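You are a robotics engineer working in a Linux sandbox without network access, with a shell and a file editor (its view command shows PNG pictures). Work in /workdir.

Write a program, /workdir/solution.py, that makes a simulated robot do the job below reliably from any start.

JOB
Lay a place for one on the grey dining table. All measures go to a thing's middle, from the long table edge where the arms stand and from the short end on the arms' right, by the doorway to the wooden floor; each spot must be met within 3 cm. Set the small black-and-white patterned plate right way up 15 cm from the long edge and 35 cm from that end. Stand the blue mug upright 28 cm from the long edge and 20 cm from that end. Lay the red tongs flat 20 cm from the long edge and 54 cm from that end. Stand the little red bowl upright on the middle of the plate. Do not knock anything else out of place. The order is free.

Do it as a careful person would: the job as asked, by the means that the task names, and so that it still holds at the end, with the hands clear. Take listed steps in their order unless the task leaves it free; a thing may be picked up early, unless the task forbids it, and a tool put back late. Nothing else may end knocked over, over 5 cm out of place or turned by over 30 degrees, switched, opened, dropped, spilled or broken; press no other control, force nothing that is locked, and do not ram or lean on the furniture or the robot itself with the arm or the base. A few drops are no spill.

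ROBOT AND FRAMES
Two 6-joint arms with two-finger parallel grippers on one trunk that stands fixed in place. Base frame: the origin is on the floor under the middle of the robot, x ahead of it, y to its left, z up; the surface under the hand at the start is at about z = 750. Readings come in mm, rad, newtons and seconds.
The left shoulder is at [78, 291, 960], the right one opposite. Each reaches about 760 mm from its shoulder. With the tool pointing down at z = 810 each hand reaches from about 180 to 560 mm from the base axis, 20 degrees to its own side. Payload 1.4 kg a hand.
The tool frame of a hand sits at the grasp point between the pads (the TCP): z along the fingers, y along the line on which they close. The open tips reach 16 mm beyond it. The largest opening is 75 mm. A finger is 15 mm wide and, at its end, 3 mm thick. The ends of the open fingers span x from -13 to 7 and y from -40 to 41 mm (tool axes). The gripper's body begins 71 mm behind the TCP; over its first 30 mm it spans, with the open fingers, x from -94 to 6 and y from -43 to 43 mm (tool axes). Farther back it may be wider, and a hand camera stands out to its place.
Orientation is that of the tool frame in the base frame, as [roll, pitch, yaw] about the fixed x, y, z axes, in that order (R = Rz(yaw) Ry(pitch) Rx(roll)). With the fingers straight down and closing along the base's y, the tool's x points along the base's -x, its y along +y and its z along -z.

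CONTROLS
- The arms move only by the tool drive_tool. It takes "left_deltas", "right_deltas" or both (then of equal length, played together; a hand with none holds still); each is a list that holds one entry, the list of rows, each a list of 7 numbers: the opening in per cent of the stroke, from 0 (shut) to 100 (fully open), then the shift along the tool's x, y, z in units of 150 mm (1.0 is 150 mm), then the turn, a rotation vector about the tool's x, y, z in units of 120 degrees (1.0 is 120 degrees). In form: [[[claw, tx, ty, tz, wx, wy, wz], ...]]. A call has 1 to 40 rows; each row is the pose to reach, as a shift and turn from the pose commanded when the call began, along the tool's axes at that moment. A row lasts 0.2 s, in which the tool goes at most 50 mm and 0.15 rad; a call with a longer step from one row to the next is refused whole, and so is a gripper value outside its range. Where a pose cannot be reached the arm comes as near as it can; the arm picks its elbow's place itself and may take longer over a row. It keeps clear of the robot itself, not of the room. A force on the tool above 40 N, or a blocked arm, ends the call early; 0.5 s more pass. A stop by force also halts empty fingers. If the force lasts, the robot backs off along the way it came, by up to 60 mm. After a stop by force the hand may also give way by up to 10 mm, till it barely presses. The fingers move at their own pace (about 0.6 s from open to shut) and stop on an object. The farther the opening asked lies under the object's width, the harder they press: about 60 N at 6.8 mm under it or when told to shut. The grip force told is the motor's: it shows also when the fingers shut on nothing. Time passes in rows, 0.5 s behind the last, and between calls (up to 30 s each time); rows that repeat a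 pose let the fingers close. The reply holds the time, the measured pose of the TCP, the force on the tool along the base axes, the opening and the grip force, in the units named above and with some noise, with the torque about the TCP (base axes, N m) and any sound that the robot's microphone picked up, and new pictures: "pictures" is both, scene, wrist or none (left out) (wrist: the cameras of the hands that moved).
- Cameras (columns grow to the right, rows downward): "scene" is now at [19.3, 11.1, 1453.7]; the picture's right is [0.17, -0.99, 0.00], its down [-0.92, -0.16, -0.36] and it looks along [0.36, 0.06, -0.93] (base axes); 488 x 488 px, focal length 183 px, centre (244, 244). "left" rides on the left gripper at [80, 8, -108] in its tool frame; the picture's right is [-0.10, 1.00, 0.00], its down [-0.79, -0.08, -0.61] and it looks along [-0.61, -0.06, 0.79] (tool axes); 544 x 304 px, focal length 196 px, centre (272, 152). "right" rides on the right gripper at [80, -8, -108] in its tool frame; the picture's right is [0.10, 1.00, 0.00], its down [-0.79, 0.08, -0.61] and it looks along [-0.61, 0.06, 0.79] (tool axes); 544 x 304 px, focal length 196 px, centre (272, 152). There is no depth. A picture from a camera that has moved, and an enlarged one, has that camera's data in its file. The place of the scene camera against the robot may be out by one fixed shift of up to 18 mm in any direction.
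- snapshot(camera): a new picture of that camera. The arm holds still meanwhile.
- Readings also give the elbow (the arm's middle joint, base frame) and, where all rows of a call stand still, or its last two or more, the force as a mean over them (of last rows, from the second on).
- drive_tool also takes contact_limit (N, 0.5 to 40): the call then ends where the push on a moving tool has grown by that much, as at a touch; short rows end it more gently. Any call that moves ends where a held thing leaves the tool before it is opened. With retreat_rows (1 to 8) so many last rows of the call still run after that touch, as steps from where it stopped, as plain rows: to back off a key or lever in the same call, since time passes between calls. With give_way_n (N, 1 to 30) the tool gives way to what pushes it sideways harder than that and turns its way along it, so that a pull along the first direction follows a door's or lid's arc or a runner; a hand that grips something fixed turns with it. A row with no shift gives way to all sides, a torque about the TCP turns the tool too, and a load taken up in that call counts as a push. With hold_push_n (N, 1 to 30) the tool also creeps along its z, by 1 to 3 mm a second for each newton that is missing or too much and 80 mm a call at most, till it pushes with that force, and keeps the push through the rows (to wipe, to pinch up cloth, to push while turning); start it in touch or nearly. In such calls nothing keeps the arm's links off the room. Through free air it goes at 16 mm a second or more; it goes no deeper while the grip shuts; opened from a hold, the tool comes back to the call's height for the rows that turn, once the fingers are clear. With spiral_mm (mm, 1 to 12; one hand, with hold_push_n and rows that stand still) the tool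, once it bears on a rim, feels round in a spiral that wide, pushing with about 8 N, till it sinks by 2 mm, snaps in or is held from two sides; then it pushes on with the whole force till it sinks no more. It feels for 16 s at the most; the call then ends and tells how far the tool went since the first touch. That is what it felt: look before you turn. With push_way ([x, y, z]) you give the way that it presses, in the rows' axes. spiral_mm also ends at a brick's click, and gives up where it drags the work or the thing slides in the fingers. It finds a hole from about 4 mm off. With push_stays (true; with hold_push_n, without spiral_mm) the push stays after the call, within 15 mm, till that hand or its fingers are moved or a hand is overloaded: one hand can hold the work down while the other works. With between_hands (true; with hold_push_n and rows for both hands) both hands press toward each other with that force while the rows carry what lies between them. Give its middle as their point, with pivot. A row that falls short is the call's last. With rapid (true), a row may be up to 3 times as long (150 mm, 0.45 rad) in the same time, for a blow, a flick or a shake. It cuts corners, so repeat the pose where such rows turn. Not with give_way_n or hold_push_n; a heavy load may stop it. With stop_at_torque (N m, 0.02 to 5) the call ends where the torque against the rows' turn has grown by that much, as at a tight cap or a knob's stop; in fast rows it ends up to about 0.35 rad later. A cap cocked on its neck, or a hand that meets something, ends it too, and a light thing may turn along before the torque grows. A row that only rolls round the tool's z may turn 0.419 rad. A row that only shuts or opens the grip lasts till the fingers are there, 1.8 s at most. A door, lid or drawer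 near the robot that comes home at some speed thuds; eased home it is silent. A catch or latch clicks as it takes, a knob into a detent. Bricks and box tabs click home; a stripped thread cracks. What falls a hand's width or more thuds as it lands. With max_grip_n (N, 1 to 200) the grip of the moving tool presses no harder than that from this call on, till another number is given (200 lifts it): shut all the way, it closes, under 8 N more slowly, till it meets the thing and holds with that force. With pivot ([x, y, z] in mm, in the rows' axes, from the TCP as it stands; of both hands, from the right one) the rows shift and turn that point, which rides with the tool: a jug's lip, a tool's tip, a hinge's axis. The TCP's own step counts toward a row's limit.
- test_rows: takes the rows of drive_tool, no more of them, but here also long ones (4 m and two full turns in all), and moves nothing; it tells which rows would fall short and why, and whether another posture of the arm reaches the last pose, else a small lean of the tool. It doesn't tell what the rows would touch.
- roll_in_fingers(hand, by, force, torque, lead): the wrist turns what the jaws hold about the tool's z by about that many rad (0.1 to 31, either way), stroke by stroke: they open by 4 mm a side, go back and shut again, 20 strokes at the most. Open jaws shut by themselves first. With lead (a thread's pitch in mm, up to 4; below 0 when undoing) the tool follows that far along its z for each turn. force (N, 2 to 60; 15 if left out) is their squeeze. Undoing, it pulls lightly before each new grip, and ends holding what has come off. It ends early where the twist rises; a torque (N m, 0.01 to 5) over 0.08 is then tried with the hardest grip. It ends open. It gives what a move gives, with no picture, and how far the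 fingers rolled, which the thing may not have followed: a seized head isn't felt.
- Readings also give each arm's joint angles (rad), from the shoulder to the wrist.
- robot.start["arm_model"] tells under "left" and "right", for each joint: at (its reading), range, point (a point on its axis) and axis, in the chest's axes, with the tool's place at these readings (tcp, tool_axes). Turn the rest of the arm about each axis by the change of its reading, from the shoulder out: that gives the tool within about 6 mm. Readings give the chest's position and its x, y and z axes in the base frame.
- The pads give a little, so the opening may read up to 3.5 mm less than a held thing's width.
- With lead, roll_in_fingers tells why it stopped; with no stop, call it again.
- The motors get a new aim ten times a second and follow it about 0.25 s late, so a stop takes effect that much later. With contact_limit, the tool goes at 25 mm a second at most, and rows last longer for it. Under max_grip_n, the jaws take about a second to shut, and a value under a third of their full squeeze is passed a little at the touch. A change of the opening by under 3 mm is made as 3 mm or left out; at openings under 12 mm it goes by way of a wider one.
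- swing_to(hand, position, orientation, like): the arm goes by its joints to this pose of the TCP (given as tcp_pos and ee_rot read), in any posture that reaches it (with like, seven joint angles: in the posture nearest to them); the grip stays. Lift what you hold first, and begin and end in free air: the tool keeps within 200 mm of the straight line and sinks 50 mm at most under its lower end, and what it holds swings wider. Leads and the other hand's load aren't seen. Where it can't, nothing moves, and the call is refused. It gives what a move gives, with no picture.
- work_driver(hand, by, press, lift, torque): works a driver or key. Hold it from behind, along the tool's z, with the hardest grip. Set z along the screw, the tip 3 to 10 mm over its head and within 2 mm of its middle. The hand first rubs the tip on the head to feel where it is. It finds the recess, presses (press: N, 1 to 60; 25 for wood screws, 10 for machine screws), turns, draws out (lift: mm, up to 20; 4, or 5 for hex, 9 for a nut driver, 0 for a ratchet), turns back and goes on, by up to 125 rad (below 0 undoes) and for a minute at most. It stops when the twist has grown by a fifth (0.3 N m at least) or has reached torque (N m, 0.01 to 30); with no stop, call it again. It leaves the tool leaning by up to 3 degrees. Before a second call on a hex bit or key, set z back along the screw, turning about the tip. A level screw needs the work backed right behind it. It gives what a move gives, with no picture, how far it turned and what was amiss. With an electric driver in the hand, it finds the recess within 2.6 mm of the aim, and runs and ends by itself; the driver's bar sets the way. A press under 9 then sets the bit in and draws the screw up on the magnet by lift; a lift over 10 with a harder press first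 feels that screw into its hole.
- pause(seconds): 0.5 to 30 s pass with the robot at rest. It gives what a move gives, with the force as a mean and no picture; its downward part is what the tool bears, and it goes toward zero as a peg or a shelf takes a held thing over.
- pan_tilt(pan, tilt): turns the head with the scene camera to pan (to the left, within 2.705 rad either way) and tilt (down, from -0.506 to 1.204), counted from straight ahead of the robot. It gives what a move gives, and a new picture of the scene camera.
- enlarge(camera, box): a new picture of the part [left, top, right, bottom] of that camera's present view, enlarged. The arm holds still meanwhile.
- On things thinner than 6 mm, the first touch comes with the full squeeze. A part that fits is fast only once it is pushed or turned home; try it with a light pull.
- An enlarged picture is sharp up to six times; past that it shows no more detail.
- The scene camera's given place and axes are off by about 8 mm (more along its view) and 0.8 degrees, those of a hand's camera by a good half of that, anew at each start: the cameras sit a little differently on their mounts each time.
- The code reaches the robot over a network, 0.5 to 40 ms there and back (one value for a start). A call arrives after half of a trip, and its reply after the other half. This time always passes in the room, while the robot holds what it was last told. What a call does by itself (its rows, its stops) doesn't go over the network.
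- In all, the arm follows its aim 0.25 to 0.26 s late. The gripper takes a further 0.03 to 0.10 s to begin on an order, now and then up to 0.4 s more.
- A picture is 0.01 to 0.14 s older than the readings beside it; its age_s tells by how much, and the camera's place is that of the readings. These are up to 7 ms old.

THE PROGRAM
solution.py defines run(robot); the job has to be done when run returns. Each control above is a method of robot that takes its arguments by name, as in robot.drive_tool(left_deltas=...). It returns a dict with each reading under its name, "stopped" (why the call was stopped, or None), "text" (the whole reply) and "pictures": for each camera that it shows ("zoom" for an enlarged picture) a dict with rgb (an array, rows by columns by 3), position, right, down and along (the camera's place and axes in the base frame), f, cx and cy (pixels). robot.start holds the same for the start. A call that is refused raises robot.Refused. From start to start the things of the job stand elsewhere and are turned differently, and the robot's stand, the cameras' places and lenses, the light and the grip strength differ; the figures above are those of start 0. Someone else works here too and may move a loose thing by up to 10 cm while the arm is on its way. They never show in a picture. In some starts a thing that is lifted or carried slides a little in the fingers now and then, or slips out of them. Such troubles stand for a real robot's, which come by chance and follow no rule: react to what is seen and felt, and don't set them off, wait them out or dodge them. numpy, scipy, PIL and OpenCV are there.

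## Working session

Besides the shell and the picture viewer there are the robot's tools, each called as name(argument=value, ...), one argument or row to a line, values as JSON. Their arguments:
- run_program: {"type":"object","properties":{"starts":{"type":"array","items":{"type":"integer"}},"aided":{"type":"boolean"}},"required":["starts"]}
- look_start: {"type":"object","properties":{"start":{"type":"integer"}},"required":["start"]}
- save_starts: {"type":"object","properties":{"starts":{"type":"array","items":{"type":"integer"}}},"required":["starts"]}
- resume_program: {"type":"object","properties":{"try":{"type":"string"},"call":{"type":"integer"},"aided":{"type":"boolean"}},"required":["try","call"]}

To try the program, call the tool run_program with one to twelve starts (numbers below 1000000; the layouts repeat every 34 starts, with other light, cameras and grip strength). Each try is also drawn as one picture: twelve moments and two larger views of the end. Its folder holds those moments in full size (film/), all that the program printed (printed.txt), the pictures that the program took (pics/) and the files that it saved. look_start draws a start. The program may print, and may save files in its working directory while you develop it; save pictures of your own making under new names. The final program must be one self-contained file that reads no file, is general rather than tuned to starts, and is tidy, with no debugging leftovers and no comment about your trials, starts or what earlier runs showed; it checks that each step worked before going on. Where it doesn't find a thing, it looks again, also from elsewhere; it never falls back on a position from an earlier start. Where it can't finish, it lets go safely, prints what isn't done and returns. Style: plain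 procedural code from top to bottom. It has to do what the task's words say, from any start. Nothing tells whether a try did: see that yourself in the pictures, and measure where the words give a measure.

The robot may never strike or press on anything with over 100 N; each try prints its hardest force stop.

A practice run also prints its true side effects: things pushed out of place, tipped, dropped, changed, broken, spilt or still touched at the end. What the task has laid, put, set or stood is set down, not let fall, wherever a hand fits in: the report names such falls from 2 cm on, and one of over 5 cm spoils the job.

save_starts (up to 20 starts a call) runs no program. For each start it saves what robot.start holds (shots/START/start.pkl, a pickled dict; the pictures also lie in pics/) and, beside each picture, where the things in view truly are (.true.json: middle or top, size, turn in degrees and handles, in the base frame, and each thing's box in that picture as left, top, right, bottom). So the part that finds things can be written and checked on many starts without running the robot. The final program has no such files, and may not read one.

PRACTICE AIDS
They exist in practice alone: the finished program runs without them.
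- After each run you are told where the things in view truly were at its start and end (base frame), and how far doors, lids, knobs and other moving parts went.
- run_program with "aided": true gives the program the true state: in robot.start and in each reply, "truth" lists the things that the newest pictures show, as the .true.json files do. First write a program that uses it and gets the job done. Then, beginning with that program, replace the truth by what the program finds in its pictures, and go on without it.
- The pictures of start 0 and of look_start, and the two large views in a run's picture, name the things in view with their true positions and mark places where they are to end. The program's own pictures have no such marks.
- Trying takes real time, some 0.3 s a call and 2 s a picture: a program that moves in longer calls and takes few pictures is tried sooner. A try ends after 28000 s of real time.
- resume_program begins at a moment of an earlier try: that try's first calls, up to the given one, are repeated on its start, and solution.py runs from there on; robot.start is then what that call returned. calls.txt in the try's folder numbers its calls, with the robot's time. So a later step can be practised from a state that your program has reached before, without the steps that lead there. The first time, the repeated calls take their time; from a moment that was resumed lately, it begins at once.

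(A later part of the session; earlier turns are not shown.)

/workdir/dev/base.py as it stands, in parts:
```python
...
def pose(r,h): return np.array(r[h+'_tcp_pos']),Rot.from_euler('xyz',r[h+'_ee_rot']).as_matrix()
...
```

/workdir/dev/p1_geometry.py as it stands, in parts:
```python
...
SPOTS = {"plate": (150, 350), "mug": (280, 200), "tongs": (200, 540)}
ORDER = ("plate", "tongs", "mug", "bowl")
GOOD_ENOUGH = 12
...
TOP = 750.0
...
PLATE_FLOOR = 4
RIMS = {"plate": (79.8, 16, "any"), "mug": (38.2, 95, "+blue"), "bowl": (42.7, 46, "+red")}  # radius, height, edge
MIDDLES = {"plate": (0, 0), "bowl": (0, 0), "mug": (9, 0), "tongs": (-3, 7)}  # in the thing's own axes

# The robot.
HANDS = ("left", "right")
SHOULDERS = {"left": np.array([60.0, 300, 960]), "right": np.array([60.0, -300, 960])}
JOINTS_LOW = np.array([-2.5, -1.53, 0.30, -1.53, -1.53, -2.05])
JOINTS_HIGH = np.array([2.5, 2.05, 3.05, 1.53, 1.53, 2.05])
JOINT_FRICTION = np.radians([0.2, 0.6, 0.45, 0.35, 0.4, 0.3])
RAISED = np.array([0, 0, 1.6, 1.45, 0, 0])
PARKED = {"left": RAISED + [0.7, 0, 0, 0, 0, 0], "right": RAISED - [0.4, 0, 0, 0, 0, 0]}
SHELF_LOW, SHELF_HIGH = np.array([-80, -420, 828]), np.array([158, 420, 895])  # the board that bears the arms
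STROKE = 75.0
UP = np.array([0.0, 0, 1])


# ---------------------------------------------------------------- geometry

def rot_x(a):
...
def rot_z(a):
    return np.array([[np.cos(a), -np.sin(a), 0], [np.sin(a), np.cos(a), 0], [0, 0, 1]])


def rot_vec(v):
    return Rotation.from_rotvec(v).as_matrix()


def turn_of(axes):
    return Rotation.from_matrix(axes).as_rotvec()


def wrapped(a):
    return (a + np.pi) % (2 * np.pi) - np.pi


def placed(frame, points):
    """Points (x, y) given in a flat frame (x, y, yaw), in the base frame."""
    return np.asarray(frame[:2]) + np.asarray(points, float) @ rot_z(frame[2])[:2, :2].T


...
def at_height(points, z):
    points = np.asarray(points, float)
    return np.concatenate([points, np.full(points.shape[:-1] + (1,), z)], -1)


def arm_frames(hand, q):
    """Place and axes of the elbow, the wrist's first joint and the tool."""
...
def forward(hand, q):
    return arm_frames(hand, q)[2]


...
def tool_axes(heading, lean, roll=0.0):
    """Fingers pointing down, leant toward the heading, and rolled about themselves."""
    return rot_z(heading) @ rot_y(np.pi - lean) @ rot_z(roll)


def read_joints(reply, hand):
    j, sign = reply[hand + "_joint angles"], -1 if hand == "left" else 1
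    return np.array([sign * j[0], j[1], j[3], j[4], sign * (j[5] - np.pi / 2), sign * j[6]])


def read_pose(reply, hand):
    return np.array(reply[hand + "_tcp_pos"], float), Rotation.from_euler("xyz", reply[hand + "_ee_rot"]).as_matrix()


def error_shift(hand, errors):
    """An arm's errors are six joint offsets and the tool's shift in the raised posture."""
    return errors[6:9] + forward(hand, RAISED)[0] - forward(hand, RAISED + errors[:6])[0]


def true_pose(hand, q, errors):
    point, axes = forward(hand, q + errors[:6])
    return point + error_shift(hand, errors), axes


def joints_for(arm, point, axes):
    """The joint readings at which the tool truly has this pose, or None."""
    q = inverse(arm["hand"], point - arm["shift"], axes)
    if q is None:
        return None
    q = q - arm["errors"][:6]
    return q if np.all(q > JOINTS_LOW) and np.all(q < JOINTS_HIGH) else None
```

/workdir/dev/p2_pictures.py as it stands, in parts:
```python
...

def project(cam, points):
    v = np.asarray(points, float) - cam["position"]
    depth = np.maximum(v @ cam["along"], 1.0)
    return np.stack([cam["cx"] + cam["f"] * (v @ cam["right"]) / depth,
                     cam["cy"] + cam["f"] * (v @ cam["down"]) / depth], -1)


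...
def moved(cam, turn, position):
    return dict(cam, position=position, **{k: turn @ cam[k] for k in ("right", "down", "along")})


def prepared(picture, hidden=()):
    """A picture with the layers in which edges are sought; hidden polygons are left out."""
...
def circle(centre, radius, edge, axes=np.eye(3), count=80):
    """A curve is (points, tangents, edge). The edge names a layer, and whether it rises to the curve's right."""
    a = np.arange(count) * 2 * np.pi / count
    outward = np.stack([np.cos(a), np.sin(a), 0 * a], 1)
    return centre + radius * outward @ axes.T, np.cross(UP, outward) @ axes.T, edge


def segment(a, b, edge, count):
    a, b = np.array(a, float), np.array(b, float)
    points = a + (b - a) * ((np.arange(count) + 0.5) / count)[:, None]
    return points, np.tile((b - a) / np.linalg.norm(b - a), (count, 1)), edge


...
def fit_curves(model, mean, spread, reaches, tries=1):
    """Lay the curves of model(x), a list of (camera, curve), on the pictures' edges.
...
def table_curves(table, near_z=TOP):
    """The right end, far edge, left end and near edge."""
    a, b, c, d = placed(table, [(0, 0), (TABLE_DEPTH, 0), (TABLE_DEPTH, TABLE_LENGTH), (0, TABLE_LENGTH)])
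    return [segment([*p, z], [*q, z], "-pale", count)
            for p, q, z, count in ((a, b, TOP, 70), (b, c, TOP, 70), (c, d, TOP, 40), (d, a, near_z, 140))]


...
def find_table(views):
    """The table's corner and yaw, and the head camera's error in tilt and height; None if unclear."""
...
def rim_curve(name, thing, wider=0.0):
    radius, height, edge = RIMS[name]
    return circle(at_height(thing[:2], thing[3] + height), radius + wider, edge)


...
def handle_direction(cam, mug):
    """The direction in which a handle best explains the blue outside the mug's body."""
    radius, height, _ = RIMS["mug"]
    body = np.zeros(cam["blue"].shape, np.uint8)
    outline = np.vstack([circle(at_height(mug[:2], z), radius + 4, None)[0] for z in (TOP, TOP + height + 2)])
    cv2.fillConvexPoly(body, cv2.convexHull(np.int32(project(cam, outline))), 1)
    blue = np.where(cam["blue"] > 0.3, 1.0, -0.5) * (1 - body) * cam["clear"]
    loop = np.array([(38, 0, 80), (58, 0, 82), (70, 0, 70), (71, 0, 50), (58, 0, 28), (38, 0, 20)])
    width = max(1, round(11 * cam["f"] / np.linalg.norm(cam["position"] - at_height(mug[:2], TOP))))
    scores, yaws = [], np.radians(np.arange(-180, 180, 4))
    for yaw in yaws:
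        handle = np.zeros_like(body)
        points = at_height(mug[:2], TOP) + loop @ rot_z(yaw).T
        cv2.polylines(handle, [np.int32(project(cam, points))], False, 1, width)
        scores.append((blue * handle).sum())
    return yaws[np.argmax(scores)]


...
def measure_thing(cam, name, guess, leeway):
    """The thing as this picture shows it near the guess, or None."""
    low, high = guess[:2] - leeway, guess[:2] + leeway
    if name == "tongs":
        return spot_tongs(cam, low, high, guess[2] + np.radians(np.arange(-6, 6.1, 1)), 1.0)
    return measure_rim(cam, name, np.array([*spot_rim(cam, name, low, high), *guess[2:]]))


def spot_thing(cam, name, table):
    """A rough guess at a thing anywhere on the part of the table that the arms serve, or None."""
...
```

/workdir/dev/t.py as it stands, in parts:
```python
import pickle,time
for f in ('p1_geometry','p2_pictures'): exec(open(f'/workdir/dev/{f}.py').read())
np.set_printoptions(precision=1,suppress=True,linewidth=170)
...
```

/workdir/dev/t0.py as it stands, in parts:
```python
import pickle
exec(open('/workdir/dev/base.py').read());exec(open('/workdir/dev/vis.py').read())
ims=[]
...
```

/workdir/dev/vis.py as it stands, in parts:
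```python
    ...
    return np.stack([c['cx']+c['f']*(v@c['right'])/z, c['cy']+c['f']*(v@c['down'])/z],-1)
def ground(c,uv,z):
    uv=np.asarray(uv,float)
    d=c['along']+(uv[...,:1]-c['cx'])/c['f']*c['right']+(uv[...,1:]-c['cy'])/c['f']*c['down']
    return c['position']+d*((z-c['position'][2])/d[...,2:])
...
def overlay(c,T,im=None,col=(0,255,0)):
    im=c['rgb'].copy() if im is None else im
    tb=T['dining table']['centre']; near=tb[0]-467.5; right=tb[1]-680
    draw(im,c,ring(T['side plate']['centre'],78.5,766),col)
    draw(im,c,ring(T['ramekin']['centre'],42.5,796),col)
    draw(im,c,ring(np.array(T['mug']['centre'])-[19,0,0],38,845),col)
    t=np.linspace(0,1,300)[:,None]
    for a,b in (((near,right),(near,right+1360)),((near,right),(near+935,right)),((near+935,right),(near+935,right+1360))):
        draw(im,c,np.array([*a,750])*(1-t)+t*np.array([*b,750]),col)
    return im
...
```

View /workdir/pics/a.png

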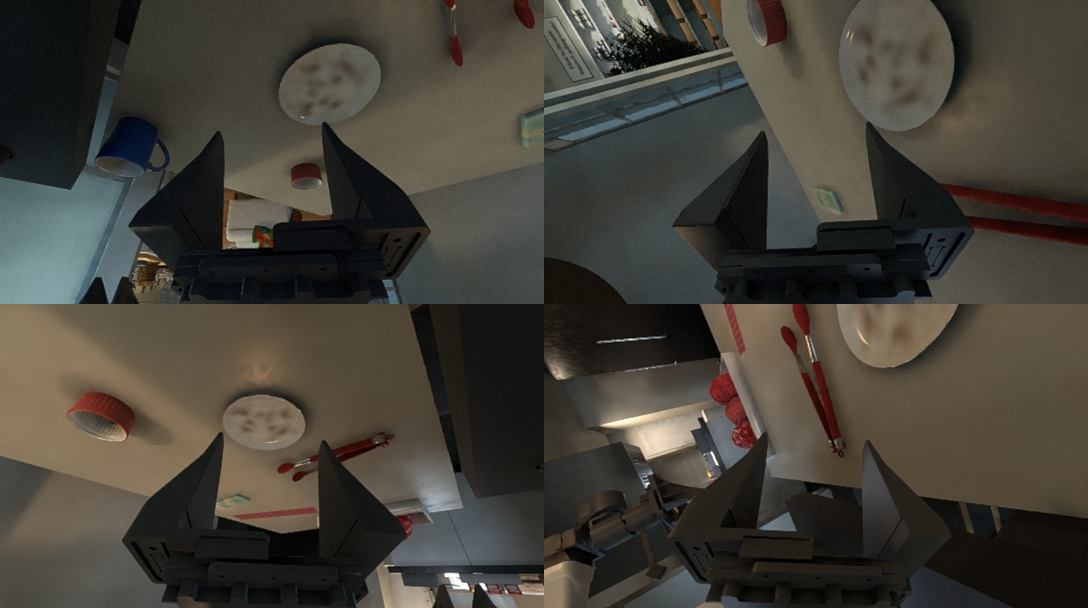

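```bash
cd /workdir; python - <<'E'
s=open('dev/p2_pictures.py').read()
s=s.replace('''np.where(cam["blue"] > 0.3, 1.0, -0.5)''','''np.where(cam["blue"] > 0.5 * np.percentile(cam["blue"][body > 0], 85), 1.0, -0.5)''')
open('dev/p2_pictures.py','w').write(s)
s=open('dev/p1_geometry.py').read()
s=s.replace('''STROKE = 75.0
''','''STROKE = 75.0
FINGER = np.array([(5, 0, 16), (5, 3, 16), (-11.5, 3, 16), (-11.5, 0, 16), (5, 6, -2), (-29, 2, -4), (5, 14, -25),
                   (5, 0, -25), (-46.5, 2, -25), (-62, 0, -45), (5, 22, -48), (5, 0, -60), (-62, 0, -60)])  # y from its pad
HAND_BALLS = np.array([(x, y, -86, 18) for x in (-78, -44, -10) for y in (-25, 25)]
                      + [(-44, 0, -125, 33), (-44, 0, -166, 33), (15, 0, -115, 14), (48, 0, -115, 14), (80, 0, -112, 26)])
''')
open('dev/p1_geometry.py','w').write(s)
E
cat > dev/p3_arms.py <<'E'
# ---------------------------------------------------------------- moving an arm

def new_arm(start, hand):
    """What is known of an arm: its readings, its command, and the errors of both."""
    errors = np.r_[np.radians([0, 0, 0.6, 0, 0, 0]), 0, 0, 0]
    spread = np.r_[np.radians([0.6, 0.3, 0.5, 1.6, 1.3, 2.0]), 10, 10, 4]
    q = read_joints(start, hand)
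    return {"hand": hand, "q": q, "command": q, "way": np.zeros(6), "sag": np.zeros(6), "opening": STROKE,
            "errors": errors, "cov": np.diag(spread ** 2), "shift": error_shift(hand, errors),
            "mount": find_mount(start, hand), "reply": start}


def pose_of(arm):
    return true_pose(arm["hand"], arm["q"], arm["errors"])


def drive(robot, arm, commands, opening=None, **options):
    """Send joint commands as rows. Returns why the arm was stopped, or None."""
    hand = arm["hand"]
    arm["opening"] = arm["opening"] if opening is None else opening
    for first in range(0, len(commands), 40):
        point, axes = forward(hand, arm["command"])
        poses = [forward(hand, q) for q in commands[first:first + 40]]
        rows = [[100 * arm["opening"] / STROKE, *axes.T @ (p - point) / 150, *turn_of(axes.T @ r) / np.radians(120)]
                for p, r in poses]
        reply = robot.drive_tool(**{hand + "_deltas": [np.array(rows).tolist()]}, pictures="none", **options)
        arm.update(reply=reply, q=read_joints(reply, hand), command=commands[first:first + 40][-1])
        if reply["stopped"]:
            arm.update(command=arm["q"], way=np.zeros(6), sag=np.zeros(6))
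            return reply["stopped"]
    return None


def paced(hand, path, pace):
    """A joint path cut into rows of at most pace mm, easing in and out."""
    path = np.vstack([np.linspace(a, b, 2 + int(abs(b - a).max() / 0.03))[:-1] for a, b in zip(path, path[1:])] + [path[-1]])
    poses = [forward(hand, q) for q in path]
    steps = [max(np.linalg.norm(p - q), np.linalg.norm(turn_of(r.T @ s)) * 330, 1e-6) for (p, r), (q, s) in zip(poses, poses[1:])]
    length = np.r_[0, np.cumsum(steps)]
    count = int(length[-1] / pace) + 3
    speeds = np.minimum(np.minimum(np.arange(1, count + 1), np.arange(count, 0, -1)) / 3, 1)
    marks = np.cumsum(speeds) / speeds.sum() * length[-1]
    return np.stack([np.interp(marks, length, joint) for joint in path.T], 1)


def follow(robot, arm, path, pace, free=True, **options):
    """Go along a joint path, leading each joint by its friction. In free air the sag is learnt on the way."""
    commands, last, way = [], arm["q"].copy(), arm["way"].copy()
    for q in paced(arm["hand"], [arm["q"], *path], pace):
        moving = abs(q - last) > 0.001
        way = np.clip(way + moving * np.sign(q - last), -1, 1)
        last = np.where(moving, q, last)
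        commands.append(q + arm["sag"] + JOINT_FRICTION * way)
    commands.append(commands[-1])
    arm["way"] = way
    stop = drive(robot, arm, limited(arm, commands), **options)
    if free and not stop:
        arm["sag"] = np.clip(arm["command"] - arm["q"] - JOINT_FRICTION * way, -0.04, 0.04)
    return stop


def limited(arm, commands):
    """The commands, with further rows put in wherever a step would be too long."""
    rows = []
    for a, b in zip([arm["command"], *commands], commands):
        (p, r), (q, s) = forward(arm["hand"], a), forward(arm["hand"], b)
        count = 1 + int(max(np.linalg.norm(p - q) / 46, np.linalg.norm(turn_of(r.T @ s)) / 0.14))
        rows.extend(np.linspace(a, b, count + 1)[1:])
    return rows


def straight(poses, step=10.0):
    """Tool poses along straight lines through the given ones, without the first."""
    line = []
    for (p, r), (q, s) in zip(poses, poses[1:]):
        turn = turn_of(r.T @ s)
        count = 1 + int(max(np.linalg.norm(q - p), 200 * np.linalg.norm(turn)) / step)
        line += [(p + (q - p) * t, r @ rot_vec(turn * t)) for t in np.arange(1, count + 1) / count]
    return line


def reach(robot, arm, poses, pace, **options):
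    """Take the tool through true poses. Returns why it didn't get there, or None."""
    path = [joints_for(arm, *pose, slack=0.03) for pose in straight([pose_of(arm), *poses])]
    if path[-1] is None:
        return "out of reach"
    return follow(robot, arm, [q for q in path if q is not None], pace, **options)


def settle(robot, arm, pose, tolerance, **options):
    """Work off what the tool trails behind a pose."""
    for _ in range(3):
        if np.linalg.norm(pose_of(arm)[0] - pose[0]) < tolerance:
            break
        stop = reach(robot, arm, [pose], 8, **options)
        if stop:
            return stop
    return None


def set_fingers(robot, arm, opening, **options):
    """Open or shut the fingers with the arm at rest. Returns the gap that they read."""
    drive(robot, arm, [arm["command"]] * 4, opening, **options)
    return arm["reply"][arm["hand"] + "_finger_gap"]


def turned_to(q):
    """The raised posture, swung toward where these joint angles lead."""
    return np.r_[q[0], RAISED[1:4], q[4:] * 0.5]


def park(robot, arm):
    """Raise the arm and swing it out of the head camera's view."""
    for _ in range(3):
        if not follow(robot, arm, [turned_to(arm["q"]), PARKED[arm["hand"]]], 42, opening=STROKE):
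            return


# ---------------------------------------------------------------- the hand cameras

def find_mount(start, hand):
    """The hand camera's place and axes in the tool frame, from the outline of the open fingers."""
    point, axes = read_pose(start, hand)
    picture = start["pictures"][hand]
    cam = prepared(moved(picture, axes.T, axes.T @ (picture["position"] - point)))
    corners = np.array([(-46.5, 40.5, -25), (-11.5, 38.7, 16), (5, 38, 16), (5, 41.1, 16), (5, 43.9, -2), (5, 51.5, -25)])
    outline = [segment(a * [1, side, 1], b * [1, side, 1], edge, count) for side, edge in ((1, "+dark"), (-1, "-dark"))
               for a, b, count in zip(corners, corners[1:], (16, 6, 2, 10, 12))]

    def shifted(x):
        return moved(cam, rot_vec(x[3:]), cam["position"] + x[:3])

    fit = fit_curves(lambda x: [(shifted(x), curve) for curve in outline], np.zeros(6),
                     [4, 4, 4, 0.006, 0.006, 0.006], (14, 8, 4, 2), tries=4)
    return {key: shifted(fit["x"])[key] for key in ("position", "right", "down", "along")}


def finger_points(opening):
    return [(FINGER + [0, opening / 2, 0]) * [1, side, 1] for side in (1, -1)]


def hand_picture(arm, reply):
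    """A hand camera's picture, placed in the tool frame, with the gripper left out."""
    cam = dict(reply["pictures"][arm["hand"]], **arm["mount"])
    body = np.array([(x, y, z) for x in (-94, 6) for y in (-52, 52) for z in (-62, -90)])
    parts = finger_points(reply[arm["hand"] + "_finger_gap"]) + [body]
    grown = [(project(cam, part)[:, None] + [(4, 4), (4, -4), (-4, 4), (-4, -4)]).reshape(-1, 2) for part in parts]
    return prepared(cam, [cv2.convexHull(np.int32(pixels)) for pixels in grown])


def look(robot, arm):
    reply = robot.snapshot(camera=arm["hand"])
    arm["q"] = read_joints(reply, arm["hand"])
    return hand_picture(arm, reply)


def carried_by(cam, point, axes):
    return moved(cam, axes, point + axes @ cam["position"])


def correct_arm(arm, cam, scene, tries=1):
    """Learn the arm's errors from where its camera sees the rims and the table's edges."""
    curves = [rim_curve(name, thing) for name, thing in scene["things"].items() if name in RIMS]
    curves += table_curves(scene["table"])[:2]

    def model(errors):
        view = carried_by(cam, *true_pose(arm["hand"], arm["q"], errors))
        return [(view, curve) for curve in curves]

    drift = np.diag(np.r_[np.radians([0.1, 0.1, 0.1, 0.3, 0.3, 0.3]), 1.5, 1.5, 1.2] ** 2)
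    fit = fit_curves(model, arm["errors"], arm["cov"] + drift, (16, 8, 4, 2), tries)
    if fit["hits"].sum() >= 25 and fit["strain"] < 30:
        arm.update(errors=fit["x"], cov=fit["cov"], shift=error_shift(arm["hand"], fit["x"]))
    return carried_by(cam, *pose_of(arm))


# ---------------------------------------------------------------- the head camera

def head_view(robot, scene, points):
    """An enlarged picture from the head that covers these points."""
    head = scene["head"]
    pixels = project(head, points)
    middle, half = (pixels.max(0) + pixels.min(0)) / 2, np.ptp(pixels, axis=0).max() / 2
    box = np.clip(np.r_[middle - half, middle + half], 0, len(head["rgb"]))
    picture = robot.enlarge(camera="scene", box=[int(v) for v in box])["pictures"]["zoom"]
    shelf = project(picture, at_height([(170, -430), (170, 430), (-60, 430), (-60, -430)], SHELF_HIGH[2]))
    return moved(prepared(picture, [shelf]), scene["tilt"], picture["position"] + scene["rise"] * UP)


def survey_table(robot, arms, pan, tilt):
    """Turn the head and measure the table. Its near edge shows only beside the left arm, stretched forward."""
    follow(robot, arms["left"], [np.array([-0.15, 0.55, 1.15, 1.2, 0, 0])], 42)
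    scene = {"head": robot.pan_tilt(pan=pan, tilt=tilt)["pictures"]["scene"], "tilt": np.eye(3), "rise": 0.0, "things": {}}
    views = [head_view(robot, scene, at_height(corners, TOP))
             for corners in ([(100, -900), (100, 1500), (1500, -900)], [(100, 500), (300, 1000), (100, 1000)])]
    park(robot, arms["left"])
    table = find_table(views + [head_view(robot, scene, WORK_AREA)])
    if table is None:
        return None
    return dict(scene, table=table[:3], tilt=rot_vec([table[3], table[4], 0]), rise=table[5])


def survey_things(robot, scene):
    """Find the things anew from the head, with both arms parked."""
    overview, things = head_view(robot, scene, WORK_AREA), {}
    for name in ORDER:
        guess = spot_thing(overview, name, scene["table"])
        if guess is None:
            continue
        if name == "bowl" and "plate" in things and np.linalg.norm(guess[:2] - things["plate"][:2]) < RIMS["plate"][0]:
            guess[3] += PLATE_FLOOR
        close = head_view(robot, scene, at_height(guess[:2] + [(-170, -170), (170, 170), (-170, 170)], TOP + 25))
        thing = measure_thing(close, name, guess, 12)
        if thing is not None:
            thing[2] = handle_direction(close, thing) if name == "mug" else thing[2]
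            things[name] = thing
    scene["things"] = things


E
cat > dev/p4_plans.py <<'E'
# ---------------------------------------------------------------- planning a move

def posts_of(name, thing):
    """Upright cylinders (x, y, radius, top) that enclose a thing."""
    if name == "tongs":
        posts = [(x, 0, max(11, 13 + 0.107 * (x + 120)), 30) for x in range(-138, 120, 20)]
    else:
        posts = [(0, 0, RIMS[name][0] + 2, RIMS[name][1])] + [(52, 0, 10, 88), (66, 0, 11, 88)] * (name == "mug")
    posts = np.array(posts, float)
    return np.c_[placed(thing, posts[:, :2]), posts[:, 2], posts[:, 3] + thing[3]]


def posts_except(things, names):
    return np.vstack([np.zeros((0, 4))] + [posts_of(name, thing) for name, thing in things.items() if name not in names])


def gap_to(points, radii, posts):
    """The least gap between balls and posts or the shelf."""
    beside = np.linalg.norm(points[:, None, :2] - posts[:, :2], axis=-1) - posts[:, 2]
    above = points[:, 2:] - posts[:, 3]
    gaps = np.where((beside > 0) & (above > 0), np.hypot(beside, above), np.maximum(beside, above))
    to_shelf = np.linalg.norm(np.maximum(np.maximum(SHELF_LOW - points, points - SHELF_HIGH), 0), axis=1)
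    return (np.minimum(gaps.min(1, initial=999), to_shelf) - radii).min()


def arm_gap(arm, q, opening, others, handled):
    """How far the arm stays from the shelf, the table and the things. The fingers may touch the handled one's body."""
    (elbow, _), (wrist, wrist_axes), (point, axes) = arm_frames(arm["hand"], q + arm["errors"][:6])
    links = [*np.linspace(elbow, wrist, 6), wrist + wrist_axes @ [-45, 0, 74], wrist + wrist_axes @ [-45, 0, 35]]
    balls = np.vstack([point + HAND_BALLS[:, :3] @ axes.T, links]) + arm["shift"]
    radii = np.r_[HAND_BALLS[:, 3], [38] * 6, 32, 25]
    fingers = point + np.vstack(finger_points(opening)) @ axes.T + arm["shift"]
    handle = handled[1:] if len(handled) == 3 else handled[:0]
    return min(gap_to(balls, radii, np.vstack([others, handled])), gap_to(fingers, 2, np.vstack([others, handle])),
               (balls[:, 2] - radii).min() - TOP + 8)


def thing_gap(posts, others):
    """How far a carried thing stays, sideways, from the others and from the shelf."""
    apart = np.linalg.norm(posts[:, None, :2] - others[:, :2], axis=-1) - posts[:, 2:3] - others[:, 2]
    tall = posts[posts[:, 3] + 30 > SHELF_LOW[2]]
    return min(apart.min(initial=999), (tall[:, 0] - tall[:, 2] - SHELF_HIGH[0]).min(initial=999))


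def dipped(axes, depth):
    """The TCP's offset from a point at which the fingers are to dip by depth, evenly on both sides of it."""
    corners = np.array([(5, 0, -50), (5, 0, 16), (-11.5, 0, 16), (-62, 0, -45)])
    outline = np.vstack([np.linspace(a, b, 30) for a, b in zip(corners, corners[1:])]) @ axes.T
    level = outline[:, 2].min() + depth
    ahead = np.cross(axes[:, 1], UP)
    span = outline[outline[:, 2] < level] @ ahead
    return -ahead * (span.min() + span.max()) / 2 - level * UP


def grips_for(name):
    """Ways to take a thing, in its own frame: the tool's pose, the opening, the way in (backward) and a cost."""
    grips, headings = [], np.radians(np.arange(0, 360, 15))
    if name == "plate":
        for heading in headings:
            for side in (1, -1):
                axes, ahead = tool_axes(heading, np.radians(65), side * np.pi / 2), rot_z(heading)[:, 0]
                lower_tip = axes @ [-7, -np.sign(axes[2, 1]) * 16, 16]
                grips.append({"point": -ahead * (RIMS[name][0] - 16) + 0.5 * UP - lower_tip, "axes": axes, "opening": 26,
                              "way": [-ahead * 32, -ahead * 32 + 40 * UP], "cost": 0})
    elif name == "tongs":
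        for heading in (0, np.pi):
            for lean in (-30, -15, 0, 15, 30, 45):
                axes = tool_axes(heading, np.radians(lean))
                grips.append({"point": np.array([-32, 0, 28]) + dipped(axes, 22), "axes": axes, "opening": STROKE,
                              "way": [65 * UP], "cost": abs(lean - 8) * 0.3})
    else:
        radius, height, _ = RIMS[name]
        for lean in (0, 15, 30, 45, 58):
            offset = dipped(tool_axes(0, np.radians(lean)), 24 if name == "mug" else 21)
            for heading in headings:
                for side in (1, -1):
                    point = rot_z(heading) @ (offset + [0, side * (radius - 1), height])
                    grips.append({"point": point, "axes": tool_axes(heading, np.radians(lean)), "opening": 40,
                                  "way": [60 * UP], "cost": abs(lean - 10) * 0.3})
    return grips


def tool_at(grip, thing, offset=(0, 0, 0)):
    """The tool's pose for a grip on a thing at this place; the offset is in the thing's axes."""
    turn = rot_z(thing[2])
    return at_height(thing[:2], thing[3]) + turn @ (grip["point"] + offset), turn @ grip["axes"]


def worth(gap, q):
    """How good a posture is: well clear of everything, off the joints' ends and not twisted."""
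    if gap < 6:
        return -np.inf
    return min(gap, 30) + 60 * min(np.minimum(q - JOINTS_LOW, JOINTS_HIGH - q).min(), 0.25) - 3 * abs(q[4]) - abs(q[5])


def stand_worth(arm, grip, name, thing, others):
    """How well the hand can come to a thing at this place, and leave it."""
    least, own = np.inf, posts_of(name, thing)
    for offset in (np.zeros(3), *grip["way"]):
        q = joints_for(arm, *tool_at(grip, thing, offset))
        least = -np.inf if q is None else min(least, worth(arm_gap(arm, q, grip["opening"], others, own), q))
        if least == -np.inf:
            break
    return least


def way_down(arm, grip, thing):
    """Joint path from the raised posture to where the hand hovers before a thing."""
    hover = joints_for(arm, *tool_at(grip, thing, grip["way"][-1]), slack=0.03)
    high = joints_for(arm, *tool_at(grip, thing, grip["way"][-1] + 70 * UP))
    if hover is None:
        return None
    return [turned_to(hover), 0.6 * hover + 0.4 * turned_to(hover) if high is None else high, hover]


def way_is_clear(arm, grip, name, thing, others):
    path, posts = way_down(arm, grip, thing), np.vstack([others, posts_of(name, thing)])
    return all(arm_gap(arm, q, grip["opening"], posts, posts[:0]) > 10 for a, b in zip(path, path[1:]) for q in np.linspace(a, b, 6))


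def carry_route(arm, grip, name, start, goal, things):
    """Places through which a thing can be carried low over the table, or None."""
    others = posts_except(things, [name])
    beside = posts_except(things, [name, "plate"] if name == "bowl" else [name])
    across = rot_z(np.pi / 2)[:2, :2] @ (goal - start)[:2] / max(np.linalg.norm((goal - start)[:2]), 1)
    detours = [(0.5, 0)] + [(t, side * far) for far in (50, 100, 160, 230) for t in (0.5, 0.15, 0.85) for side in (1, -1)]
    ends = min(thing_gap(posts_of(name, place), beside) for place in (start, goal))
    for wanted in (min(20, ends - 1), min(7, ends - 1)):
        for t, far in detours:
            via = start + (goal - start) * t + np.r_[across * far, 0, 0]
            steps = [np.linspace(a, b, 2 + int(np.linalg.norm((b - a)[:3] * [1, 1, 120]) / 20))[1:] for a, b in ((start, via), (via, goal))]
            for place in np.vstack(steps):
                raised = np.r_[place[:3], TOP + CARRY_HEIGHTS[name]]
                own, q = posts_of(name, raised), joints_for(arm, *tool_at(grip, raised))
                if q is None or thing_gap(own, beside) < wanted or arm_gap(arm, q, 10, others, own) < 6:
                    break
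            else:
                return np.vstack(steps)
    return None


def plan_move(arms, things, name, goals):
    """The best way to bring a thing to one of the goals (x, y, yaw, foot height), or None."""
    thing, others = things[name], posts_except(things, [name])
    beside = posts_except(things, [name, "plate"] if name == "bowl" else [name])
    goals = [goal for goal in goals if thing_gap(posts_of(name, goal), beside) > 8]
    options = []
    for arm in arms.values() if goals else ():
        picks = [(stand_worth(arm, grip, name, thing, others) - grip["cost"], grip) for grip in grips_for(name)]
        for pick, grip in sorted(picks, key=lambda pick: -pick[0])[:16]:
            for goal in goals if pick > -np.inf else ():
                turn = wrapped(goal[2] - thing[2])
                value = pick + stand_worth(arm, grip, name, goal, others) - grip["cost"] - 5 * abs(turn)
                if value > -np.inf:
                    options.append((value, arm, grip, np.r_[goal[:2], thing[2] + turn, goal[3]]))
    for _, arm, grip, goal in sorted(options, key=lambda option: -option[0])[:40]:
        if way_is_clear(arm, grip, name, thing, others) and way_is_clear(arm, grip, name, goal, others):
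            route = carry_route(arm, grip, name, thing, goal, things)
            if route is not None:
                return {"name": name, "arm": arm, "grip": grip, "route": route}
    return None


def spot_of(scene, name):
    """Where a thing's middle belongs."""
    return scene["things"]["plate"][:2] if name == "bowl" else placed(scene["table"], SPOTS[name])


def goals_at(scene, name, spot, foot):
    yaws = scene["table"][2] + np.radians(np.arange(0, 360, 180 if name == "tongs" else 15))
    return [np.r_[spot - placed((0, 0, yaw), MIDDLES[name]), yaw, foot] for yaw in yaws]


def is_right(scene, name):
    things = scene["things"]
    if name not in things or (name == "bowl" and "plate" not in things):
        return False
    return np.linalg.norm(placed(things[name], MIDDLES[name]) - spot_of(scene, name)) < GOOD_ENOUGH


def next_plan(arms, scene):
    """A move that sets a thing in its place."""
    things = scene["things"]
    for name in ORDER:
        if name not in things or is_right(scene, name) or (name == "bowl" and not is_right(scene, "plate")):
            continue
        plan = plan_move(arms, things, name, goals_at(scene, name, spot_of(scene, name), TOP + PLATE_FLOOR * (name == "bowl")))
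        if plan:
            return plan
    return None


E
python - <<'E'
s=open('/workdir/dev/p1_geometry.py').read()
s=s.replace('''def joints_for(arm, point, axes):''','''def joints_for(arm, point, axes, slack=0.0):''')
s=s.replace('''np.all(q > JOINTS_LOW) and np.all(q < JOINTS_HIGH)''','''np.all(q > JOINTS_LOW - slack) and np.all(q < JOINTS_HIGH + slack)''')
s=s.replace('''JOINTS_LOW = np.array([-2.5, -1.53, 0.30, -1.53, -1.53, -2.05])
JOINTS_HIGH = np.array([2.5, 2.05, 3.05, 1.53, 1.53, 2.05])''','''JOINTS_LOW = np.array([-2.5, -1.48, 0.45, -1.48, -1.48, -2.0])
JOINTS_HIGH = np.array([2.5, 2.0, 3.0, 1.48, 1.48, 2.0])''')
s=s.replace('''
# The robot.''','''CARRY_HEIGHTS = {"plate": 25, "mug": 18, "tongs": 20, "bowl": 32}
WORK_AREA = np.array([(150, -480, TOP), (150, 600, TOP), (800, -480, TOP)])

# The robot.''')
open('/workdir/dev/p1_geometry.py','w').write(s)
E
cat > dev/lib.py <<'E'
import pickle,time,json,glob
for f in ('p1_geometry','p2_pictures','p3_arms','p4_plans'): exec(compile(open(f'/workdir/dev/{f}.py').read(),f,'exec'))
exec(open('/workdir/dev/vis.py').read().split('def top')[0].split('def ground')[0].replace('def project','def _p'))
np.set_printoptions(precision=1,suppress=True,linewidth=170)
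NAMES={'plate':'side plate','bowl':'ramekin','mug':'mug','tongs':'tongs'}
def grid(ims,n,path='/workdir/pics/a.png'):
    from PIL import Image
    h=max(i.shape[0] for i in ims);w=max(i.shape[1] for i in ims)
    M=np.zeros((h*((len(ims)+n-1)//n),w*n,3),np.uint8)
    for k,i in enumerate(ims): M[k//n*h:k//n*h+i.shape[0],k%n*w:k%n*w+i.shape[1]]=i if i.ndim==3 else i[...,None]
    Image.fromarray(M).save(path)
def label(im,t):
    im=np.ascontiguousarray(im).copy(); cv2.putText(im,str(t),(3,14),0,0.45,(255,255,0),1); return im
def draw(im,c,P,col=(0,255,0)):
    for u in project(c,P):
        if abs(u).max()<3000: cv2.circle(im,(int(u[0]),int(u[1])),0,col,-1)
def true_scene(s):
    T={}
    for f in glob.glob(f'/workdir/shots/{s}/pics/*.true.json'):
        d=json.load(open(f)); d=d if isinstance(d,list) else d.get('things',d)
        for t in d: T[t['name']]=t
    return scene_of(T)
def scene_of(T):
    tb=np.r_[np.array(T['dining table']['centre'][:2])-[467.5,680],0]
    th={n:np.r_[np.array(T[m]['centre'][:2])-{'mug':(17.9,0),'tongs':(0,14)}.get(n,(0,0)),0,750.] for n,m in NAMES.items() if m in T}
    return dict(table=tb,things=th)
def plain_arms():
    return {h:dict(hand=h,errors=np.zeros(9),shift=np.zeros(3)) for h in HANDS}
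def describe(p):
    g=p['grip'];a=g['axes'];z=a[:,2]; d=p['route'][-1]
    return f"{p['name']}:{p['arm']['hand'][0]} lean{np.degrees(np.arccos(-z[2])):.0f} y{np.degrees(np.arctan2(a[1,1],a[0,1]))-90:.0f} turn{np.degrees(d[2]):.0f} n{len(p['route'])}"
E
cat > dev/tp.py <<'E'
exec(open('/workdir/dev/lib.py').read())
for s in range(34):
    sc=true_scene(s); arms=plain_arms(); out=[]; t0=time.time()
    if len(sc['things'])<4: print(s,'missing',list(sc['things'])); continue
    for k in range(8):
        p=next_plan(arms,sc)
        if not p: break
        out.append(describe(p)); sc['things'][p['name']]=p['route'][-1]
    print(s,' | '.join(out),'LEFT:',[n for n in ORDER if not is_right(sc,n)],f'{time.time()-t0:.1f}s')
E
python dev/tp.py
```

```text
0 plate:l lean65 y15 turn-15 n8 | tongs:l lean0 y0 turn0 n14 | mug:r lean15 y45 turn0 n10 | bowl:l lean45 y-30 turn0 n16 LEFT: [] 0.5s
1 mug:r lean15 y15 turn0 n6 LEFT: ['plate', 'tongs', 'bowl'] 0.2s
2 mug:r lean0 y15 turn0 n12 LEFT: ['plate', 'tongs', 'bowl'] 0.2s
3 mug:r lean15 y30 turn0 n6 LEFT: ['plate', 'tongs', 'bowl'] 0.3s
4 plate:r lean65 y-15 turn0 n10 | tongs:l lean15 y0 turn0 n8 | mug:r lean15 y15 turn0 n8 | bowl:l lean45 y-15 turn0 n16 LEFT: [] 0.4s
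5 plate:r lean65 y-15 turn0 n8 | tongs:l lean15 y0 turn0 n10 | mug:r lean15 y15 turn0 n8 | bowl:r lean30 y30 turn0 n12 LEFT: [] 0.5s
6 mug:r lean15 y75 turn0 n6 LEFT: ['plate', 'tongs', 'bowl'] 0.3s
7 plate:l lean65 y15 turn-15 n8 | tongs:l lean15 y0 turn0 n12 | mug:r lean15 y15 turn0 n10 | bowl:r lean30 y15 turn30 n16 LEFT: [] 0.5s
8 mug:r lean15 y15 turn0 n8 LEFT: ['plate', 'tongs', 'bowl'] 0.3s
9 plate:l lean65 y45 turn-45 n14 | tongs:l lean0 y0 turn0 n14 | mug:r lean15 y60 turn0 n8 | bowl:r lean30 y30 turn15 n14 LEFT: [] 0.5s
10 mug:r lean15 y15 turn0 n6 LEFT: ['plate', 'tongs', 'bowl'] 0.3s
11 mug:r lean15 y60 turn0 n14 | plate:r lean65 y-15 turn0 n8 | tongs:l lean15 y0 turn0 n6 | bowl:l lean58 y-30 turn0 n16 LEFT: [] 0.3s
12 plate:r lean65 y30 turn0 n8 | tongs:l lean15 y0 turn0 n6 | mug:r lean15 y15 turn0 n8 | bowl:r lean30 y30 turn15 n16 LEFT: [] 0.5s
13 mug:r lean0 y15 turn0 n10 LEFT: ['plate', 'tongs', 'bowl'] 0.2s
14 plate:l lean65 y-0 turn0 n10 | tongs:l lean15 y0 turn0 n12 | mug:r lean15 y30 turn0 n10 | bowl:r lean30 y15 turn30 n16 LEFT: [] 0.5s
15 mug:r lean15 y30 turn0 n6 LEFT: ['plate', 'tongs', 'bowl'] 0.3s
16 mug:r lean15 y30 turn0 n6 LEFT: ['plate', 'tongs', 'bowl'] 0.3s
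17 plate:l lean65 y-0 turn0 n10 | tongs:l lean15 y0 turn0 n12 | mug:r lean15 y15 turn0 n6 | bowl:r lean45 y30 turn0 n16 LEFT: [] 0.6s
18 plate:r lean65 y75 turn-15 n8 | tongs:l lean15 y0 turn0 n6 | mug:r lean15 y60 turn0 n14 | bowl:r lean58 y30 turn0 n14 LEFT: [] 0.4s
19 mug:r lean0 y45 turn0 n10 LEFT: ['plate', 'tongs', 'bowl'] 0.3s
20 mug:r lean15 y15 turn0 n6 LEFT: ['plate', 'tongs', 'bowl'] 0.3s
21 mug:r lean0 y15 turn0 n8 LEFT: ['plate', 'tongs', 'bowl'] 0.3s
22 plate:r lean65 y0 turn15 n12 | tongs:l lean15 y0 turn0 n12 | mug:r lean15 y60 turn0 n12 | bowl:r lean45 y0 turn0 n16 LEFT: [] 1.0s
23 plate:l lean65 y45 turn-30 n10 | tongs:l lean15 y0 turn0 n10 | mug:r lean15 y60 turn0 n12 | bowl:r lean45 y30 turn0 n16 LEFT: [] 0.5s
24 plate:l lean65 y30 turn-15 n8 | tongs:l lean15 y0 turn0 n10 | mug:r lean15 y15 turn0 n6 | bowl:r lean45 y45 turn0 n16 LEFT: [] 0.4s
25 plate:r lean65 y0 turn15 n10 | tongs:l lean0 y0 turn0 n12 | mug:r lean15 y15 turn0 n10 | bowl:r lean30 y15 turn30 n16 LEFT: [] 0.4s
26 plate:l lean65 y45 turn-30 n10 | tongs:l lean15 y0 turn0 n12 | mug:r lean15 y15 turn0 n6 | bowl:r lean45 y15 turn0 n14 LEFT: [] 0.4s
27 mug:r lean0 y15 turn0 n12 LEFT: ['plate', 'tongs', 'bowl'] 0.3s
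28 plate:l lean65 y30 turn-30 n12 | tongs:l lean0 y0 turn0 n14 | mug:r lean15 y-15 turn0 n10 | bowl:r lean15 y75 turn0 n16 LEFT: [] 0.4s
29 mug:r lean0 y15 turn0 n10 LEFT: ['plate', 'tongs', 'bowl'] 0.2s
30 mug:r lean15 y15 turn0 n10 | plate:r lean65 y-15 turn0 n8 | tongs:l lean15 y0 turn0 n10 | bowl:l lean30 y-30 turn0 n14 LEFT: [] 0.5s
31 plate:r lean65 y-15 turn0 n10 | tongs:l lean15 y0 turn0 n12 | mug:r lean15 y15 turn0 n8 | bowl:l lean45 y-30 turn0 n14 LEFT: [] 0.4s
32 mug:r lean15 y15 turn0 n8 LEFT: ['plate', 'tongs', 'bowl'] 0.3s
33 plate:l lean65 y30 turn-30 n10 | tongs:l lean0 y0 turn0 n12 | mug:r lean15 y15 turn0 n8 | bowl:r lean30 y45 turn0 n16 LEFT: [] 0.4s
```

```bash
cd /workdir; cat > dev/tp2.py <<'E'
exec(open('/workdir/dev/lib.py').read())
G=grips_for('plate')
for s in range(34):
    sc=true_scene(s); arms=plain_arms(); th=sc['things']; out=[]
    goal=np.r_[spot_of(sc,'plate'),0,750]
    oth=posts_except(th,['plate','mug'])
    for h,a in arms.items():
        for nm,t,o in (('pick',th['plate'],oth),('pick0',th['plate'],oth[:0]),('put',goal,oth)):
            w=np.array([stand_worth(a,g,'plate',t,o) for g in G]); out.append(f'{h[0]}{nm} {np.isfinite(w).sum():2d}')
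    print(s,th['plate'][:2],goal[:2],th['tongs'][:2],' '.join(out))
E
python dev/tp2.py
```

```text
0 [334. 150.] [320.5  10. ] [358. 459.] lpick  3 lpick0  3 lput  3 rpick  4 rpick0  4 rput  3
1 [430.  50.] [320.5 -90. ] [351. 276.] lpick  1 lpick0  5 lput  3 rpick  4 rpick0  5 rput  2
2 [430.  50.] [320.5 -90. ] [394. 238.] lpick  1 lpick0  5 lput  3 rpick  5 rpick0  5 rput  2
3 [442. 174.] [320.5  10. ] [465. 393.] lpick  2 lpick0  6 lput  3 rpick  8 rpick0  9 rput  3
4 [480. 150.] [370.5  10. ] [504. 296.] lpick  3 lpick0  7 lput  4 rpick 12 rpick0 12 rput  3
5 [399. 138.] [370.5  10. ] [515. 348.] lpick  1 lpick0  4 lput  4 rpick  5 rpick0  6 rput  3
6 [385. 147.] [270.5 -40. ] [399. 266.] lpick  0 lpick0  3 lput  2 rpick  4 rpick0  5 rput  2
7 [343.  91.] [320.5 -40. ] [430. 349.] lpick  2 lpick0  3 lput  3 rpick  4 rpick0  4 rput  3
8 [430. 100.] [320.5 -40. ] [334. 334.] lpick  2 lpick0  5 lput  3 rpick  6 rpick0  7 rput  3
9 [435. 151.] [320.5 -40. ] [425. 380.] lpick  3 lpick0  6 lput  3 rpick  6 rpick0  7 rput  3
10 [430.  50.] [320.5 -90. ] [464. 170.] lpick  1 lpick0  5 lput  3 rpick  5 rpick0  5 rput  2
11 [426. 193.] [420.5  60. ] [405. 322.] lpick  2 lpick0  6 lput  5 rpick  7 rpick0  7 rput  4
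12 [277.  99.] [270.5 -40. ] [321. 250.] lpick  0 lpick0  3 lput  2 rpick  3 rpick0  3 rput  2
13 [246. 143.] [270.5 -40. ] [326. 302.] lpick  0 lpick0  2 lput  2 rpick  3 rpick0  3 rput  2
14 [430. 100.] [320.5 -40. ] [455. 353.] lpick  5 lpick0  5 lput  3 rpick  6 rpick0  7 rput  3
15 [403. 146.] [320.5  10. ] [434. 363.] lpick  1 lpick0  4 lput  3 rpick  7 rpick0  7 rput  3
16 [417. 116.] [320.5 -40. ] [444. 267.] lpick  2 lpick0  5 lput  3 rpick  6 rpick0  7 rput  3
17 [430. 100.] [320.5 -40. ] [466. 349.] lpick  4 lpick0  5 lput  3 rpick  7 rpick0  7 rput  3
18 [456.  79.] [420.5 -40. ] [524. 240.] lpick  2 lpick0  6 lput  4 rpick  9 rpick0  9 rput  5
19 [315. 152.] [320.5  10. ] [429. 437.] lpick  0 lpick0  2 lput  3 rpick  3 rpick0  3 rput  3
20 [396.  95.] [320.5 -40. ] [474. 222.] lpick  0 lpick0  4 lput  3 rpick  4 rpick0  5 rput  3
21 [376. 130.] [270.5 -40. ] [456. 331.] lpick  0 lpick0  3 lput  2 rpick  5 rpick0  5 rput  2
22 [481. 220.] [370.5  10. ] [428. 429.] lpick  5 lpick0  8 lput  4 rpick 10 rpick0 10 rput  3
23 [480. 100.] [370.5 -40. ] [422. 334.] lpick  4 lpick0  7 lput  3 rpick 11 rpick0 11 rput  4
24 [400.  74.] [370.5 -40. ] [564. 278.] lpick  1 lpick0  4 lput  3 rpick  5 rpick0  5 rput  4
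25 [430.  50.] [320.5 -90. ] [365. 325.] lpick  5 lpick0  5 lput  3 rpick  5 rpick0  5 rput  2
26 [469. 111.] [370.5 -40. ] [523. 345.] lpick  4 lpick0  7 lput  3 rpick 10 rpick0 11 rput  4
27 [429. 134.] [320.5 -40. ] [444. 277.] lpick  2 lpick0  6 lput  3 rpick  7 rpick0  7 rput  3
28 [435.  78.] [320.5 -90. ] [454. 336.] lpick  4 lpick0  4 lput  3 rpick  7 rpick0  7 rput  2
29 [344.  95.] [270.5 -40. ] [375. 252.] lpick  0 lpick0  3 lput  2 rpick  3 rpick0  4 rput  2
30 [405. 142.] [370.5  10. ] [505. 352.] lpick  1 lpick0  4 lput  4 rpick  7 rpick0  7 rput  3
31 [459. 151.] [370.5  10. ] [541. 392.] lpick  5 lpick0  6 lput  4 rpick  8 rpick0  9 rput  3
32 [434.  83.] [320.5 -90. ] [408. 208.] lpick  1 lpick0  4 lput  3 rpick  3 rpick0  8 rput  2
33 [411. 107.] [320.5 -40. ] [416. 366.] lpick  4 lpick0  4 lput  3 rpick  7 rpick0  7 rput  3
```

```bash
cd /workdir; cat > dev/tp2.py <<'E'
exec(open('/workdir/dev/lib.py').read())
G=grips_for('plate')
for s in (1,3,6,13):
    sc=true_scene(s); arms=plain_arms(); th=sc['things']; out=[]
    goal=np.r_[spot_of(sc,'plate'),0,750]
    oth=posts_except(th,['plate','mug'])
    print(s,th['plate'][:2],goal[:2],th['tongs'][:2])
    for h,a in arms.items():
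        for nm,t,o in (('pick',th['plate'],oth),('put',goal,oth)):
            for g in G:
                w=stand_worth(a,g,'plate',t,o)
                if np.isfinite(w):
                    z=g['axes'][:,2]; q=joints_for(a,*tool_at(g,t))
                    path=way_down(a,g,t); posts=np.vstack([o,posts_of('plate',t)])
                    print('  ',h,nm,round(np.degrees(np.arctan2(z[1],z[0]))),np.sign(g['axes'][2,1]),round(w),np.degrees(q).round(),np.array([arm_gap(a,q,26,posts,posts[:0]) for u,v in zip(path,path[1:]) for q in np.linspace(u,v,4)]).round())
E
python dev/tp2.py
```

```text
1 [430.  50.] [320.5 -90. ] [351. 276.]
   left pick 30 1.0 36 [-64.  63.  80.  44. -65.  -8.] [150. 141.  99.  35.  35.  26.  25.  25.]
   left put -120 -1.0 37 [-28.  66.  75.  43.  65.   4.] [164. 169. 171.  94.  94.  71.  48.  26.]
   left put -105 -1.0 37 [-28.  53. 108.  -6.  62. -28.] [166. 161. 137.  94.  94.  70.  48.  26.]
   left put -90 -1.0 37 [-29.  48. 129. -44.  52. -53.] [164. 157. 107.  57.  57.  52.  48.  26.]
   right pick 60 1.0 37 [ 26.  50. 135. -66. -31.  74.] [165. 162. 113.  74.  74.  70.  47.  26.]
   right pick 60 -1.0 19 [  38.   51.  144.  -78.  -20. -100.] [154. 161.  89.  70.  70.  54.  38.  25.]
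   right pick 75 1.0 37 [ 20.  51. 122. -44. -48.  59.] [177. 186. 138.  94.  94.  70.  48.  26.]
   right pick 90 1.0 37 [ 17.  56. 102. -10. -60.  37.] [182. 199. 159.  94.  94.  70.  48.  26.]
   right put 90 1.0 37 [ -2.  45. 126.  14. -65.  -6.] [204. 165. 110.  57.  57.  52.  48.  26.]
   right put 105 1.0 37 [  1.  55. 102.  51. -61. -31.] [201. 176. 140.  94.  94.  71.  48.  26.]
3 [442. 174.] [320.5  10. ] [465. 393.]
   left pick 30 1.0 37 [-52.  47. 122.  -4. -64.  18.] [174. 150.  96.  46.  46.  39.  38.  26.]
   left pick 45 1.0 37 [-51.  58.  93.  41. -64. -14.] [167. 158. 103.  59.  59.  53.  48.  26.]
   left put -120 -1.0 33 [-16.  66.  78.  64.  62.  30.] [183. 182. 182. 139. 139. 103.  65.  26.]
   left put -105 -1.0 37 [-13.  51. 108.  24.  65.   4.] [188. 180. 140.  94.  94.  71.  48.  26.]
   left put -90 -1.0 37 [-13.  44. 134. -23.  62. -28.] [191. 173. 113.  57.  57.  52.  48.  26.]
   right pick 30 1.0 20 [ 58.  55. 118. -55.  25. 103.] [121.  91.  36.  46.  46.  39.  30.  17.]
   right pick 45 1.0 39 [ 49.  55. 120. -60.   4.  92.] [129. 109.  64.  59.  59.  54.  47.  26.]
   right pick 45 -1.0 21 [ 60.  56. 117. -57.  13. -84.] [135. 130.  87.  63.  63.  43.  25.  12.]
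   right pick 60 1.0 38 [ 41.  56. 115. -55. -17.  82.] [138. 141. 102.  85.  85.  70.  47.  26.]
   right pick 60 -1.0 38 [ 51.  55. 120. -60.  -8. -94.] [136. 152. 112.  83.  83.  68.  47.  26.]
   right pick 75 1.0 37 [ 35.  59. 104. -41. -36.  70.] [150. 172. 140.  94.  94.  70.  48.  26.]
   right pick 75 -1.0 31 [  43.   55.  117.  -53.  -29. -105.] [142. 177. 119.  94.  94.  70.  47.  26.]
   right pick 90 1.0 21 [ 31.  65.  85. -18. -51.  55.] [159. 188. 165.  85.  85.  63.  41.  22.]
   right put 90 1.0 37 [ 16.  44. 134. -30. -60.  35.] [186. 174. 113.  57.  57.  52.  48.  26.]
   right put 105 1.0 37 [ 17.  51. 109.  17. -65.   4.] [184. 177. 140.  94.  94.  70.  48.  26.]
   right put 120 1.0 37 [ 19.  65.  78.  60. -63. -25.] [180. 180. 165.  94.  94.  71.  48.  26.]
6 [385. 147.] [270.5 -40. ] [399. 266.]
   left put -120 -1.0 37 [-25.  56.  97.  37.  65.  11.] [170. 155. 144.  94.  94.  71.  48.  26.]
   left put -105 -1.0 37 [-24.  46. 125.  -9.  64. -20.] [173. 153. 112.  62.  62.  58.  48.  26.]
   right pick 60 1.0 34 [ 44.  52. 131. -67. -15.  83.] [135. 124.  65.  34.  34.  26.  25.  23.]
   right pick 75 1.0 37 [ 36.  53. 122. -54. -35.  71.] [148. 155. 105.  70.  70.  66.  47.  26.]
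   right pick 75 -1.0 33 [  46.   51.  133.  -66.  -26. -103.] [138. 153. 102.  83.  83.  68.  47.  26.]
   right pick 90 1.0 37 [ 32.  56. 106. -31. -50.  56.] [158. 169. 141.  94.  94.  70.  48.  26.]
   right put 105 1.0 37 [ 10.  46. 121.  22. -65. -11.] [193. 166. 113.  62.  62.  58.  48.  26.]
   right put 120 1.0 37 [ 14.  58.  97.  56. -60. -35.] [186. 166. 146.  94.  94.  71.  48.  26.]
13 [246. 143.] [270.5 -40. ] [326. 302.]
   left put -120 -1.0 37 [-25.  56.  97.  37.  65.  11.] [170. 155. 144.  94.  94.  71.  48.  26.]
   left put -105 -1.0 37 [-24.  46. 125.  -9.  64. -20.] [173. 153. 112.  62.  62.  58.  48.  26.]
   right pick 105 1.0 35 [ 40.  50. 122. -34. -55.  48.] [150. 116.  94.  40.  40.  34.  33.  26.]
   right pick 120 1.0 37 [ 39.  56.  98.   7. -63.  21.] [150. 126. 118.  94.  94.  70.  48.  26.]
   right pick 135 1.0 23 [ 40.  74.  58.  59. -65. -11.] [145. 141. 134.  94.  94.  71.  48.  26.]
   right put 105 1.0 37 [ 10.  46. 121.  22. -65. -11.] [193. 166. 113.  62.  62.  58.  48.  26.]
   right put 120 1.0 37 [ 14.  58.  97.  56. -60. -35.] [186. 166. 146.  94.  94.  71.  48.  26.]
```

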